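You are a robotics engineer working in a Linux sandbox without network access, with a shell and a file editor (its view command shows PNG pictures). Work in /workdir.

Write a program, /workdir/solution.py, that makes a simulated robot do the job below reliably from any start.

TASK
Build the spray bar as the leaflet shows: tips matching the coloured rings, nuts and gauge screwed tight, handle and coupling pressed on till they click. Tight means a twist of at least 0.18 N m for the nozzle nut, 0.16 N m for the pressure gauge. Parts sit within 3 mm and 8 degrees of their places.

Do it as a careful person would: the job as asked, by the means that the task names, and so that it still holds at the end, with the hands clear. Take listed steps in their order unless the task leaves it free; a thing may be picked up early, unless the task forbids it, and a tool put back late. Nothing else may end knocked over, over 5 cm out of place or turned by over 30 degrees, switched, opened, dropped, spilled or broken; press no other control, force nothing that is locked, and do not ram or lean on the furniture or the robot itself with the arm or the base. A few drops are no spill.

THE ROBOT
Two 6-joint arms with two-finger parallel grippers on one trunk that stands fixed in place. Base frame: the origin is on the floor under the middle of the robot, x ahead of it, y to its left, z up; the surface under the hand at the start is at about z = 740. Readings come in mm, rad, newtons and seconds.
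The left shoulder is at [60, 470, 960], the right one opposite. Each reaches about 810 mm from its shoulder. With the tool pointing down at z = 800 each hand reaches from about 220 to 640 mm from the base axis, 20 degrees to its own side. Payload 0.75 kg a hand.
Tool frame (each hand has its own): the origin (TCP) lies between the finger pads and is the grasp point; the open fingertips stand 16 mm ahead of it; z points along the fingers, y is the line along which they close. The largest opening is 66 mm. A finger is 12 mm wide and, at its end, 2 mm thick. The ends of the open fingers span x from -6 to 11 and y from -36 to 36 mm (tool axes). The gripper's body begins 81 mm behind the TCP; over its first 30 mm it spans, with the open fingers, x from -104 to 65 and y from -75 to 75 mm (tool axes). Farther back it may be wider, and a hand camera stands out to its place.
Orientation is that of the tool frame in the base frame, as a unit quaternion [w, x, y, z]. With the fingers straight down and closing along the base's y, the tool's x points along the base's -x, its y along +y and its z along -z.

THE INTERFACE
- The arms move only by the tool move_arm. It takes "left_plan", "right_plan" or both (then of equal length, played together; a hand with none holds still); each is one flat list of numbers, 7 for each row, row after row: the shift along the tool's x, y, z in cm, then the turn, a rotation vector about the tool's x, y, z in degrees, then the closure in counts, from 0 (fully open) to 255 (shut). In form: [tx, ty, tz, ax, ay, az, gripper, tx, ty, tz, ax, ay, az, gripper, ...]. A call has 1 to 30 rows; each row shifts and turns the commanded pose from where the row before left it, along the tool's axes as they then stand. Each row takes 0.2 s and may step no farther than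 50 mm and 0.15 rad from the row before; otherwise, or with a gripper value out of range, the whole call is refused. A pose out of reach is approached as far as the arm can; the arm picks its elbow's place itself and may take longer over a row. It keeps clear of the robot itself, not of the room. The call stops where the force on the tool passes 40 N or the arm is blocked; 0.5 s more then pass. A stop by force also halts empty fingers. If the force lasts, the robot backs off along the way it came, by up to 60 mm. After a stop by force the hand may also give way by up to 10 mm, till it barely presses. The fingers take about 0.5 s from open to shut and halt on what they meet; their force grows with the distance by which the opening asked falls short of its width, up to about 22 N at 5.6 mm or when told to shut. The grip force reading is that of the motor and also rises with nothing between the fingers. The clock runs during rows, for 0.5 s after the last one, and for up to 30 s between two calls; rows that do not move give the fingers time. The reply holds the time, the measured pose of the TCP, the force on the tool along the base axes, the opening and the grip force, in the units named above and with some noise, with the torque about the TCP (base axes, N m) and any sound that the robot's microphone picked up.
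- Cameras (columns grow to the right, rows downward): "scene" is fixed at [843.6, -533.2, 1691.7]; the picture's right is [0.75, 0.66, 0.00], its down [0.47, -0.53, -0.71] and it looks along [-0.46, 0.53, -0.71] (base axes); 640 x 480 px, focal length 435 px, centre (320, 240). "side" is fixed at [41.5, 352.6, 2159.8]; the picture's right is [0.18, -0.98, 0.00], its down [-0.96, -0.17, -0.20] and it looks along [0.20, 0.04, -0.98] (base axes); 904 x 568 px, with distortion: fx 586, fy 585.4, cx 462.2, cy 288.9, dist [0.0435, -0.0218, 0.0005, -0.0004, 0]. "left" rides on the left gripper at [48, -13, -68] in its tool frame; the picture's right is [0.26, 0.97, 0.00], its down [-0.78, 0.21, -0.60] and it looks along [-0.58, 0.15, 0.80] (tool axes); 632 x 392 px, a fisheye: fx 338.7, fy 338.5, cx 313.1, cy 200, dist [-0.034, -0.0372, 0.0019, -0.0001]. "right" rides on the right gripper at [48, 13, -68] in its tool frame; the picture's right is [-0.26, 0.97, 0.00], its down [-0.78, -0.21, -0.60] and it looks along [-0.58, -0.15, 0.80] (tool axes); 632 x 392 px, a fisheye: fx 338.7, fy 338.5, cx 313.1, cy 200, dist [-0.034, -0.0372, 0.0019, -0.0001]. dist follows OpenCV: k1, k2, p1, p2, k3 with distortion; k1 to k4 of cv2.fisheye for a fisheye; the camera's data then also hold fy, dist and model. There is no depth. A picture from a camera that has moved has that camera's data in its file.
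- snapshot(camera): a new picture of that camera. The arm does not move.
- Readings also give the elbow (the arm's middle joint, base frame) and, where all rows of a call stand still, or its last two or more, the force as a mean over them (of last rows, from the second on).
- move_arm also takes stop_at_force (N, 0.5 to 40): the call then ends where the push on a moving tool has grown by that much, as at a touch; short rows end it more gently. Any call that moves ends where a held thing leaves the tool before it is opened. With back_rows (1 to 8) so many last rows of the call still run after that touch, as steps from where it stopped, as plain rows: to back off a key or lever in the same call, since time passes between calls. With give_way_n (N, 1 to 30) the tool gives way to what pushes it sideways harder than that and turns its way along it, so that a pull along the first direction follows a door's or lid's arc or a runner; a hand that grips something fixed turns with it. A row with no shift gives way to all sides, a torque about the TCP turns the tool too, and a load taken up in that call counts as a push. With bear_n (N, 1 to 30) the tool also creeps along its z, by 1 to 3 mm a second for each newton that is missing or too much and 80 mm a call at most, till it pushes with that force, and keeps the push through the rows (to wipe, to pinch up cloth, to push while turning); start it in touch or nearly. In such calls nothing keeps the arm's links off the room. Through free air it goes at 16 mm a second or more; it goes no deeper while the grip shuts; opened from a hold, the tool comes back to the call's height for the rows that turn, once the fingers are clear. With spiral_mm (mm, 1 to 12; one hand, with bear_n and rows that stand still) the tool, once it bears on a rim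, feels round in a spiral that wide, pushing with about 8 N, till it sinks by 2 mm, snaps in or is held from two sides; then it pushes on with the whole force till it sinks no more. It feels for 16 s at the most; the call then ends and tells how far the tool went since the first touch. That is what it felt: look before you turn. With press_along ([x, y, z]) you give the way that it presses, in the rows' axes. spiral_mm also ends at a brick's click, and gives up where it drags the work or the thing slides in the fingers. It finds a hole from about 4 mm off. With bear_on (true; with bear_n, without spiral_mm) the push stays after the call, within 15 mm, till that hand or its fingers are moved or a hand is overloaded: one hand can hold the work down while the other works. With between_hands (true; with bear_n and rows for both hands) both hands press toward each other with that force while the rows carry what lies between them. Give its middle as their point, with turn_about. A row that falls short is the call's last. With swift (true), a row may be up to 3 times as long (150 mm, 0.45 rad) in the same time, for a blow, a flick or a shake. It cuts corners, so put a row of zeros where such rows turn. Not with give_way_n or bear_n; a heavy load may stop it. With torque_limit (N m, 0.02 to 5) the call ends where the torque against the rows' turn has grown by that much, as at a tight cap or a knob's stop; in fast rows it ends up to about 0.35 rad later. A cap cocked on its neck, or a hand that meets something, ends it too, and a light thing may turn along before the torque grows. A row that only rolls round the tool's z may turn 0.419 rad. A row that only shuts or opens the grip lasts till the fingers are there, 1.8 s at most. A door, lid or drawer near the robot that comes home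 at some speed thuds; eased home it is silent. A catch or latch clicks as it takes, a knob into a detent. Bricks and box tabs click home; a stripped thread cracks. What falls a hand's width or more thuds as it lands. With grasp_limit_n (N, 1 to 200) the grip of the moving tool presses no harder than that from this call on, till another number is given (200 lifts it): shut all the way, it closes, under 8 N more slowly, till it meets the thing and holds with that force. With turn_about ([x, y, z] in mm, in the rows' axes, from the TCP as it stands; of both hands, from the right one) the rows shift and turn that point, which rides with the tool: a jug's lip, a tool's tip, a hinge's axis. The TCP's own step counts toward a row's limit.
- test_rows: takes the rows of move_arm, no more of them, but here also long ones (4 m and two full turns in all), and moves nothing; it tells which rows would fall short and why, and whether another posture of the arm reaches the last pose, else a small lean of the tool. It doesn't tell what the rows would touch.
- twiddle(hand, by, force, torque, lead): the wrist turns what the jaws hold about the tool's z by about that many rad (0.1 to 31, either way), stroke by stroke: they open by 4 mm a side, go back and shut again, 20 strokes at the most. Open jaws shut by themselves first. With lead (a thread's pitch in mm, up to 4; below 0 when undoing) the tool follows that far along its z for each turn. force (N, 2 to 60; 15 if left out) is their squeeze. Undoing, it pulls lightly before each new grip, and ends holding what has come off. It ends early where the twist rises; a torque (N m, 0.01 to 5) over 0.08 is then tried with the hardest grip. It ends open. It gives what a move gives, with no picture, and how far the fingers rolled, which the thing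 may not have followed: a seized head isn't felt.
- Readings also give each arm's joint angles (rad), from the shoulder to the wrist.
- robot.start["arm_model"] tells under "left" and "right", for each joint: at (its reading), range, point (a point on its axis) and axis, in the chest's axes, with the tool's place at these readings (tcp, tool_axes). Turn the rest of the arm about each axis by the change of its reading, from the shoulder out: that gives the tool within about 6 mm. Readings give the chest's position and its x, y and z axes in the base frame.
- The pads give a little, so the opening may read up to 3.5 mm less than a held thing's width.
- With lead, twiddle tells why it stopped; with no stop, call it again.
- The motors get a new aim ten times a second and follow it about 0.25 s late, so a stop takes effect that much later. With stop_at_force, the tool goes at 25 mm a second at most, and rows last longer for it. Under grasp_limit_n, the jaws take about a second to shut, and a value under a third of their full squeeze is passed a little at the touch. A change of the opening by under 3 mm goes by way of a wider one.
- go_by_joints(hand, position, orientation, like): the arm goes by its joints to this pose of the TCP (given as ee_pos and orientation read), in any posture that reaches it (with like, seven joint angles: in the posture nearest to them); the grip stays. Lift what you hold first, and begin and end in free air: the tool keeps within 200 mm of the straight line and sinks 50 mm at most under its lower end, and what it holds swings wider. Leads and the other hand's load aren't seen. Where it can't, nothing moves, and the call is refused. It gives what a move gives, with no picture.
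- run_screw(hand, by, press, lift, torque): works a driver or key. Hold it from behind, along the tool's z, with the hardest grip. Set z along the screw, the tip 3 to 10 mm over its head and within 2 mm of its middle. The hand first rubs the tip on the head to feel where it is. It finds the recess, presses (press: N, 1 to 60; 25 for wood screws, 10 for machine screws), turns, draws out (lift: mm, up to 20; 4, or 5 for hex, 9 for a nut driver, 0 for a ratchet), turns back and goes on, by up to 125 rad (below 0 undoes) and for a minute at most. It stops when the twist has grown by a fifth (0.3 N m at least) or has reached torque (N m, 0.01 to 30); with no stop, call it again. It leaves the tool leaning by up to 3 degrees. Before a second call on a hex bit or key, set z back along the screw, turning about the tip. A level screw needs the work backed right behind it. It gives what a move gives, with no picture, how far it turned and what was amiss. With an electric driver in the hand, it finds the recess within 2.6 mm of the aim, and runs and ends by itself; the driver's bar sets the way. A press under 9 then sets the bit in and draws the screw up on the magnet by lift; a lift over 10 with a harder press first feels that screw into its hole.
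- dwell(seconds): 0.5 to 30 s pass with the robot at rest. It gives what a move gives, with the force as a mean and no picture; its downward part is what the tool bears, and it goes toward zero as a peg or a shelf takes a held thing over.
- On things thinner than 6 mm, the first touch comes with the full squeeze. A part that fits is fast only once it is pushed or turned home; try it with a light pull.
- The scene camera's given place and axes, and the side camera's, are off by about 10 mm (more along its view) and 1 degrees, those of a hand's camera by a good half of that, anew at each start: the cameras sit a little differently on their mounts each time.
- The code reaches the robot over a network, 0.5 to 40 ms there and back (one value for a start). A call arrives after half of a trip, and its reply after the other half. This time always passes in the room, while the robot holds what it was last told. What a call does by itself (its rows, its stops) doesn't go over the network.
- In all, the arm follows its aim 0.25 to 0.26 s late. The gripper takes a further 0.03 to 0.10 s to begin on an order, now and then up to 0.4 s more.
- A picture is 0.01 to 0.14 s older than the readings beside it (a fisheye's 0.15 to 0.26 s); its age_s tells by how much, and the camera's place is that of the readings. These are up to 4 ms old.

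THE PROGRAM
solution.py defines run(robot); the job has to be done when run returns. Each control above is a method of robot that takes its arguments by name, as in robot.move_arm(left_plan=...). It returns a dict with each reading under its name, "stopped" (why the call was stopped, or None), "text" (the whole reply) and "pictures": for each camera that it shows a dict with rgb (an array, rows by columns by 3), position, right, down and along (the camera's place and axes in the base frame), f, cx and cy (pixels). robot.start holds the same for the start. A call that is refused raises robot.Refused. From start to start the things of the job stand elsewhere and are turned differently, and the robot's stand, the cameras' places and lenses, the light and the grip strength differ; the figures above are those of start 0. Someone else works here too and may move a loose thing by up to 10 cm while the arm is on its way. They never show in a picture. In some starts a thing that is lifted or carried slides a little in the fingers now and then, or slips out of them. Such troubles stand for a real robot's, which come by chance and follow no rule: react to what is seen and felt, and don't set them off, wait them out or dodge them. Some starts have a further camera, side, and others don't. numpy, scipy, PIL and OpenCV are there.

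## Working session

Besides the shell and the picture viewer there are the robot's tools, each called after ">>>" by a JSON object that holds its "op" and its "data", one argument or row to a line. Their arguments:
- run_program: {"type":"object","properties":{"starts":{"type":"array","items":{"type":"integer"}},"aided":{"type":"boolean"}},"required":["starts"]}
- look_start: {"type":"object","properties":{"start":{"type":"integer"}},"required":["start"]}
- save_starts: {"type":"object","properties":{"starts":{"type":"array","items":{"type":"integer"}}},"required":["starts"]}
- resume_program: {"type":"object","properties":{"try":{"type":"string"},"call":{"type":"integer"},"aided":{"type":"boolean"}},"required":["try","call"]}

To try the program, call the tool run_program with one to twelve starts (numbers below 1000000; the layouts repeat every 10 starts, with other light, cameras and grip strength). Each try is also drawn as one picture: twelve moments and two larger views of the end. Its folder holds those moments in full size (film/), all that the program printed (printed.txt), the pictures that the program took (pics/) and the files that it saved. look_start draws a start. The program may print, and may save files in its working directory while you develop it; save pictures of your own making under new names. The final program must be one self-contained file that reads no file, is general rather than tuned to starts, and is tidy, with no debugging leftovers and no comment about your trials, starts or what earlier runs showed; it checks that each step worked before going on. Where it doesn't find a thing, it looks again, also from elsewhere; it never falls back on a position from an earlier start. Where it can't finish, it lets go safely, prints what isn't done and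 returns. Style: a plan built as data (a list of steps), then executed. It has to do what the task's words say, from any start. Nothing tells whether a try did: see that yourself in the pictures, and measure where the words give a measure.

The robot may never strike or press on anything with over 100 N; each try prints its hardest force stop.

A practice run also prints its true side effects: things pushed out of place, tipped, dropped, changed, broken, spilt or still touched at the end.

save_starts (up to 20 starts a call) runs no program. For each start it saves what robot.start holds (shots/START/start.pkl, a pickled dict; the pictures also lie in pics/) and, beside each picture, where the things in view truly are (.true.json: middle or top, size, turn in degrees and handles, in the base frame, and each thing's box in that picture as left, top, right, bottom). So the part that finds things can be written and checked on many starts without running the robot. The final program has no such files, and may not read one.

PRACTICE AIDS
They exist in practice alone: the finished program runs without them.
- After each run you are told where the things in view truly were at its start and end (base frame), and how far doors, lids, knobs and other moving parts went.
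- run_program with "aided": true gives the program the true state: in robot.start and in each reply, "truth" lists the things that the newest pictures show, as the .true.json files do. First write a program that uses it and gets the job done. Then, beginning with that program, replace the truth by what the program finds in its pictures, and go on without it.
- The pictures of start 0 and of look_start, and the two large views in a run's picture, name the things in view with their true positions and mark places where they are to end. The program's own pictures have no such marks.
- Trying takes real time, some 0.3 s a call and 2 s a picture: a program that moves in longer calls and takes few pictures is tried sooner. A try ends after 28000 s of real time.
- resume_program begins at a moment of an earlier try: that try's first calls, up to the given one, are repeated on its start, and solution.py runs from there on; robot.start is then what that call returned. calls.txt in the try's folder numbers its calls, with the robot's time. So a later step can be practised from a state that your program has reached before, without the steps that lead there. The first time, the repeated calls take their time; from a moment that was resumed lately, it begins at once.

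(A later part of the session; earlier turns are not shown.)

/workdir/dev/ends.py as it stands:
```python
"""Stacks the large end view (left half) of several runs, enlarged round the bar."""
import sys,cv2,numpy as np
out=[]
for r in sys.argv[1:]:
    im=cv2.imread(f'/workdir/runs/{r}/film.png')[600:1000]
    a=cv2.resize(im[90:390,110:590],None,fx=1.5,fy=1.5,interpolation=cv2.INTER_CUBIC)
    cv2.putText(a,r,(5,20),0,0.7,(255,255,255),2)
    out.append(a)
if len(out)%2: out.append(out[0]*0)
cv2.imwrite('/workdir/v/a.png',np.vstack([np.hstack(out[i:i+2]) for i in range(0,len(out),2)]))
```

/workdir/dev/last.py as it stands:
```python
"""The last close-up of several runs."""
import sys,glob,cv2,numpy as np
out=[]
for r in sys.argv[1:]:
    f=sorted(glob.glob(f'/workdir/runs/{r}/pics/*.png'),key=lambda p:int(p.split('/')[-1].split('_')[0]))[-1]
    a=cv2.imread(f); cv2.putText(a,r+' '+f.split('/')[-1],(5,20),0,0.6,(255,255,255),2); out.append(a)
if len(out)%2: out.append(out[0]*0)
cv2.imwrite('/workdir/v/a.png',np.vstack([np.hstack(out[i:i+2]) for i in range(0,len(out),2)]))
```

```bash
cd /workdir && ls runs | tail -22 | paste - - - - ; cmp solution.py dev/final_v3.py && cmp solution.py runs/053_start123/solution.py && echo same; grep -nE "open\(|pickle|imread|imwrite|truth|start ?[0-9]" solution.py | head; python dev/last.py 053_start127 053_start123 && cp v/a.png v/b.png && python dev/ends.py 053_start127 053_start123 052_start125 052_start124 052_start121 052_start122
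```

```text
044_start106	045_start106	046_start106	047_start106
048_start106	049_start111	049_start112	049_start114
049_start117	050_start110	050_start113	050_start115
050_start116	050_start118	050_start119	051_start106
052_start121	052_start122	052_start124	052_start125
053_start123	053_start127		
same
```

View /workdir/v/b.png

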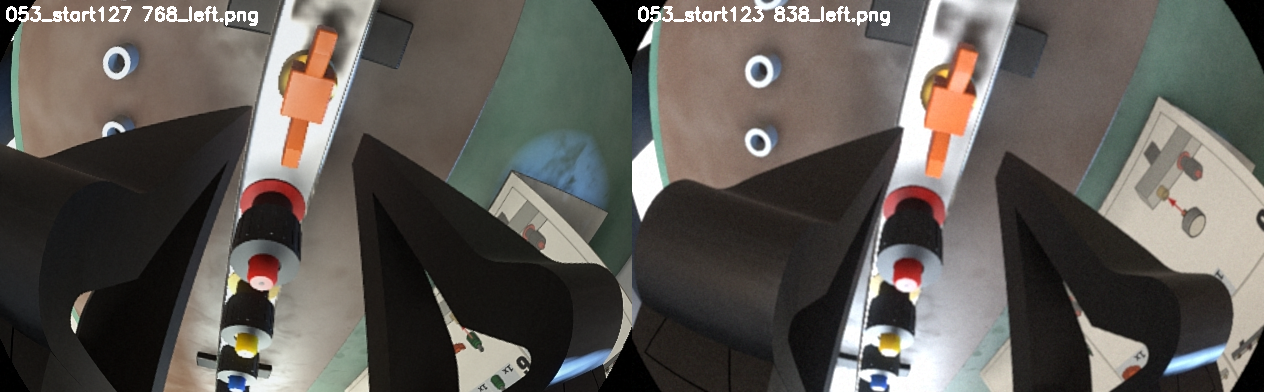

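View /workdir/v/a.png

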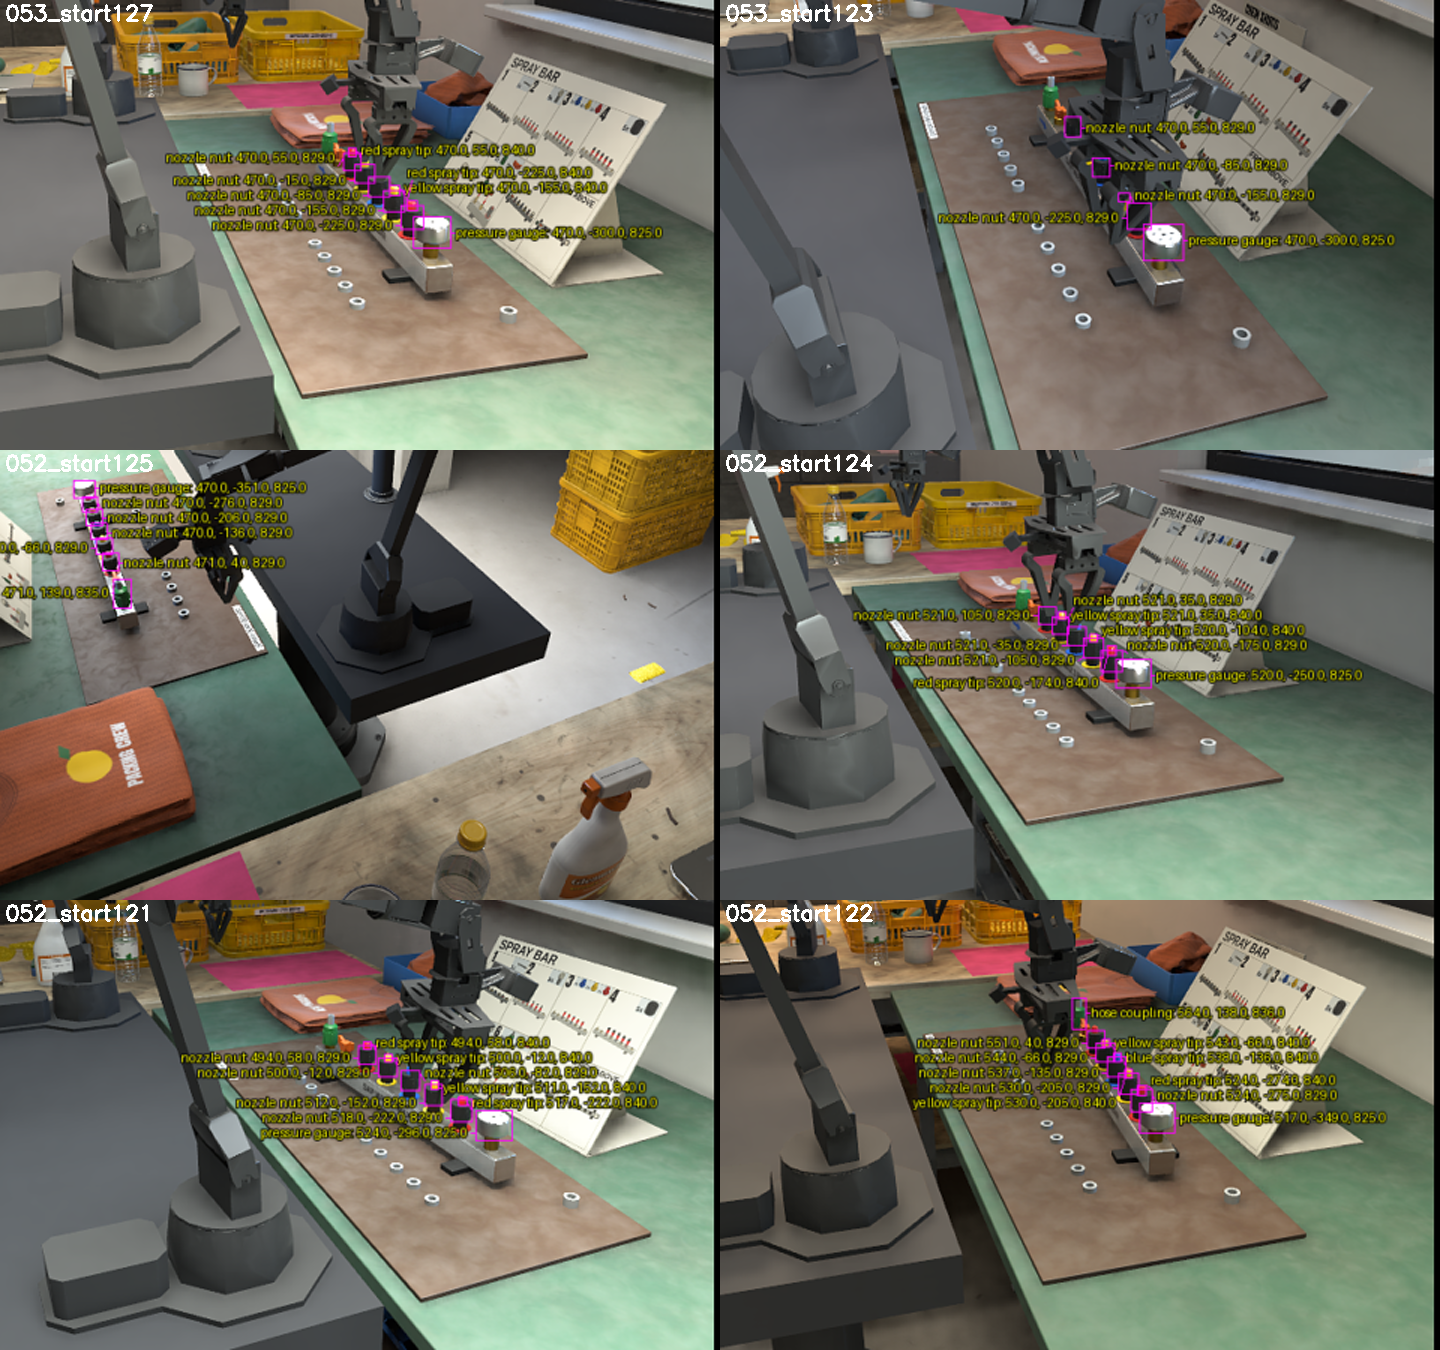

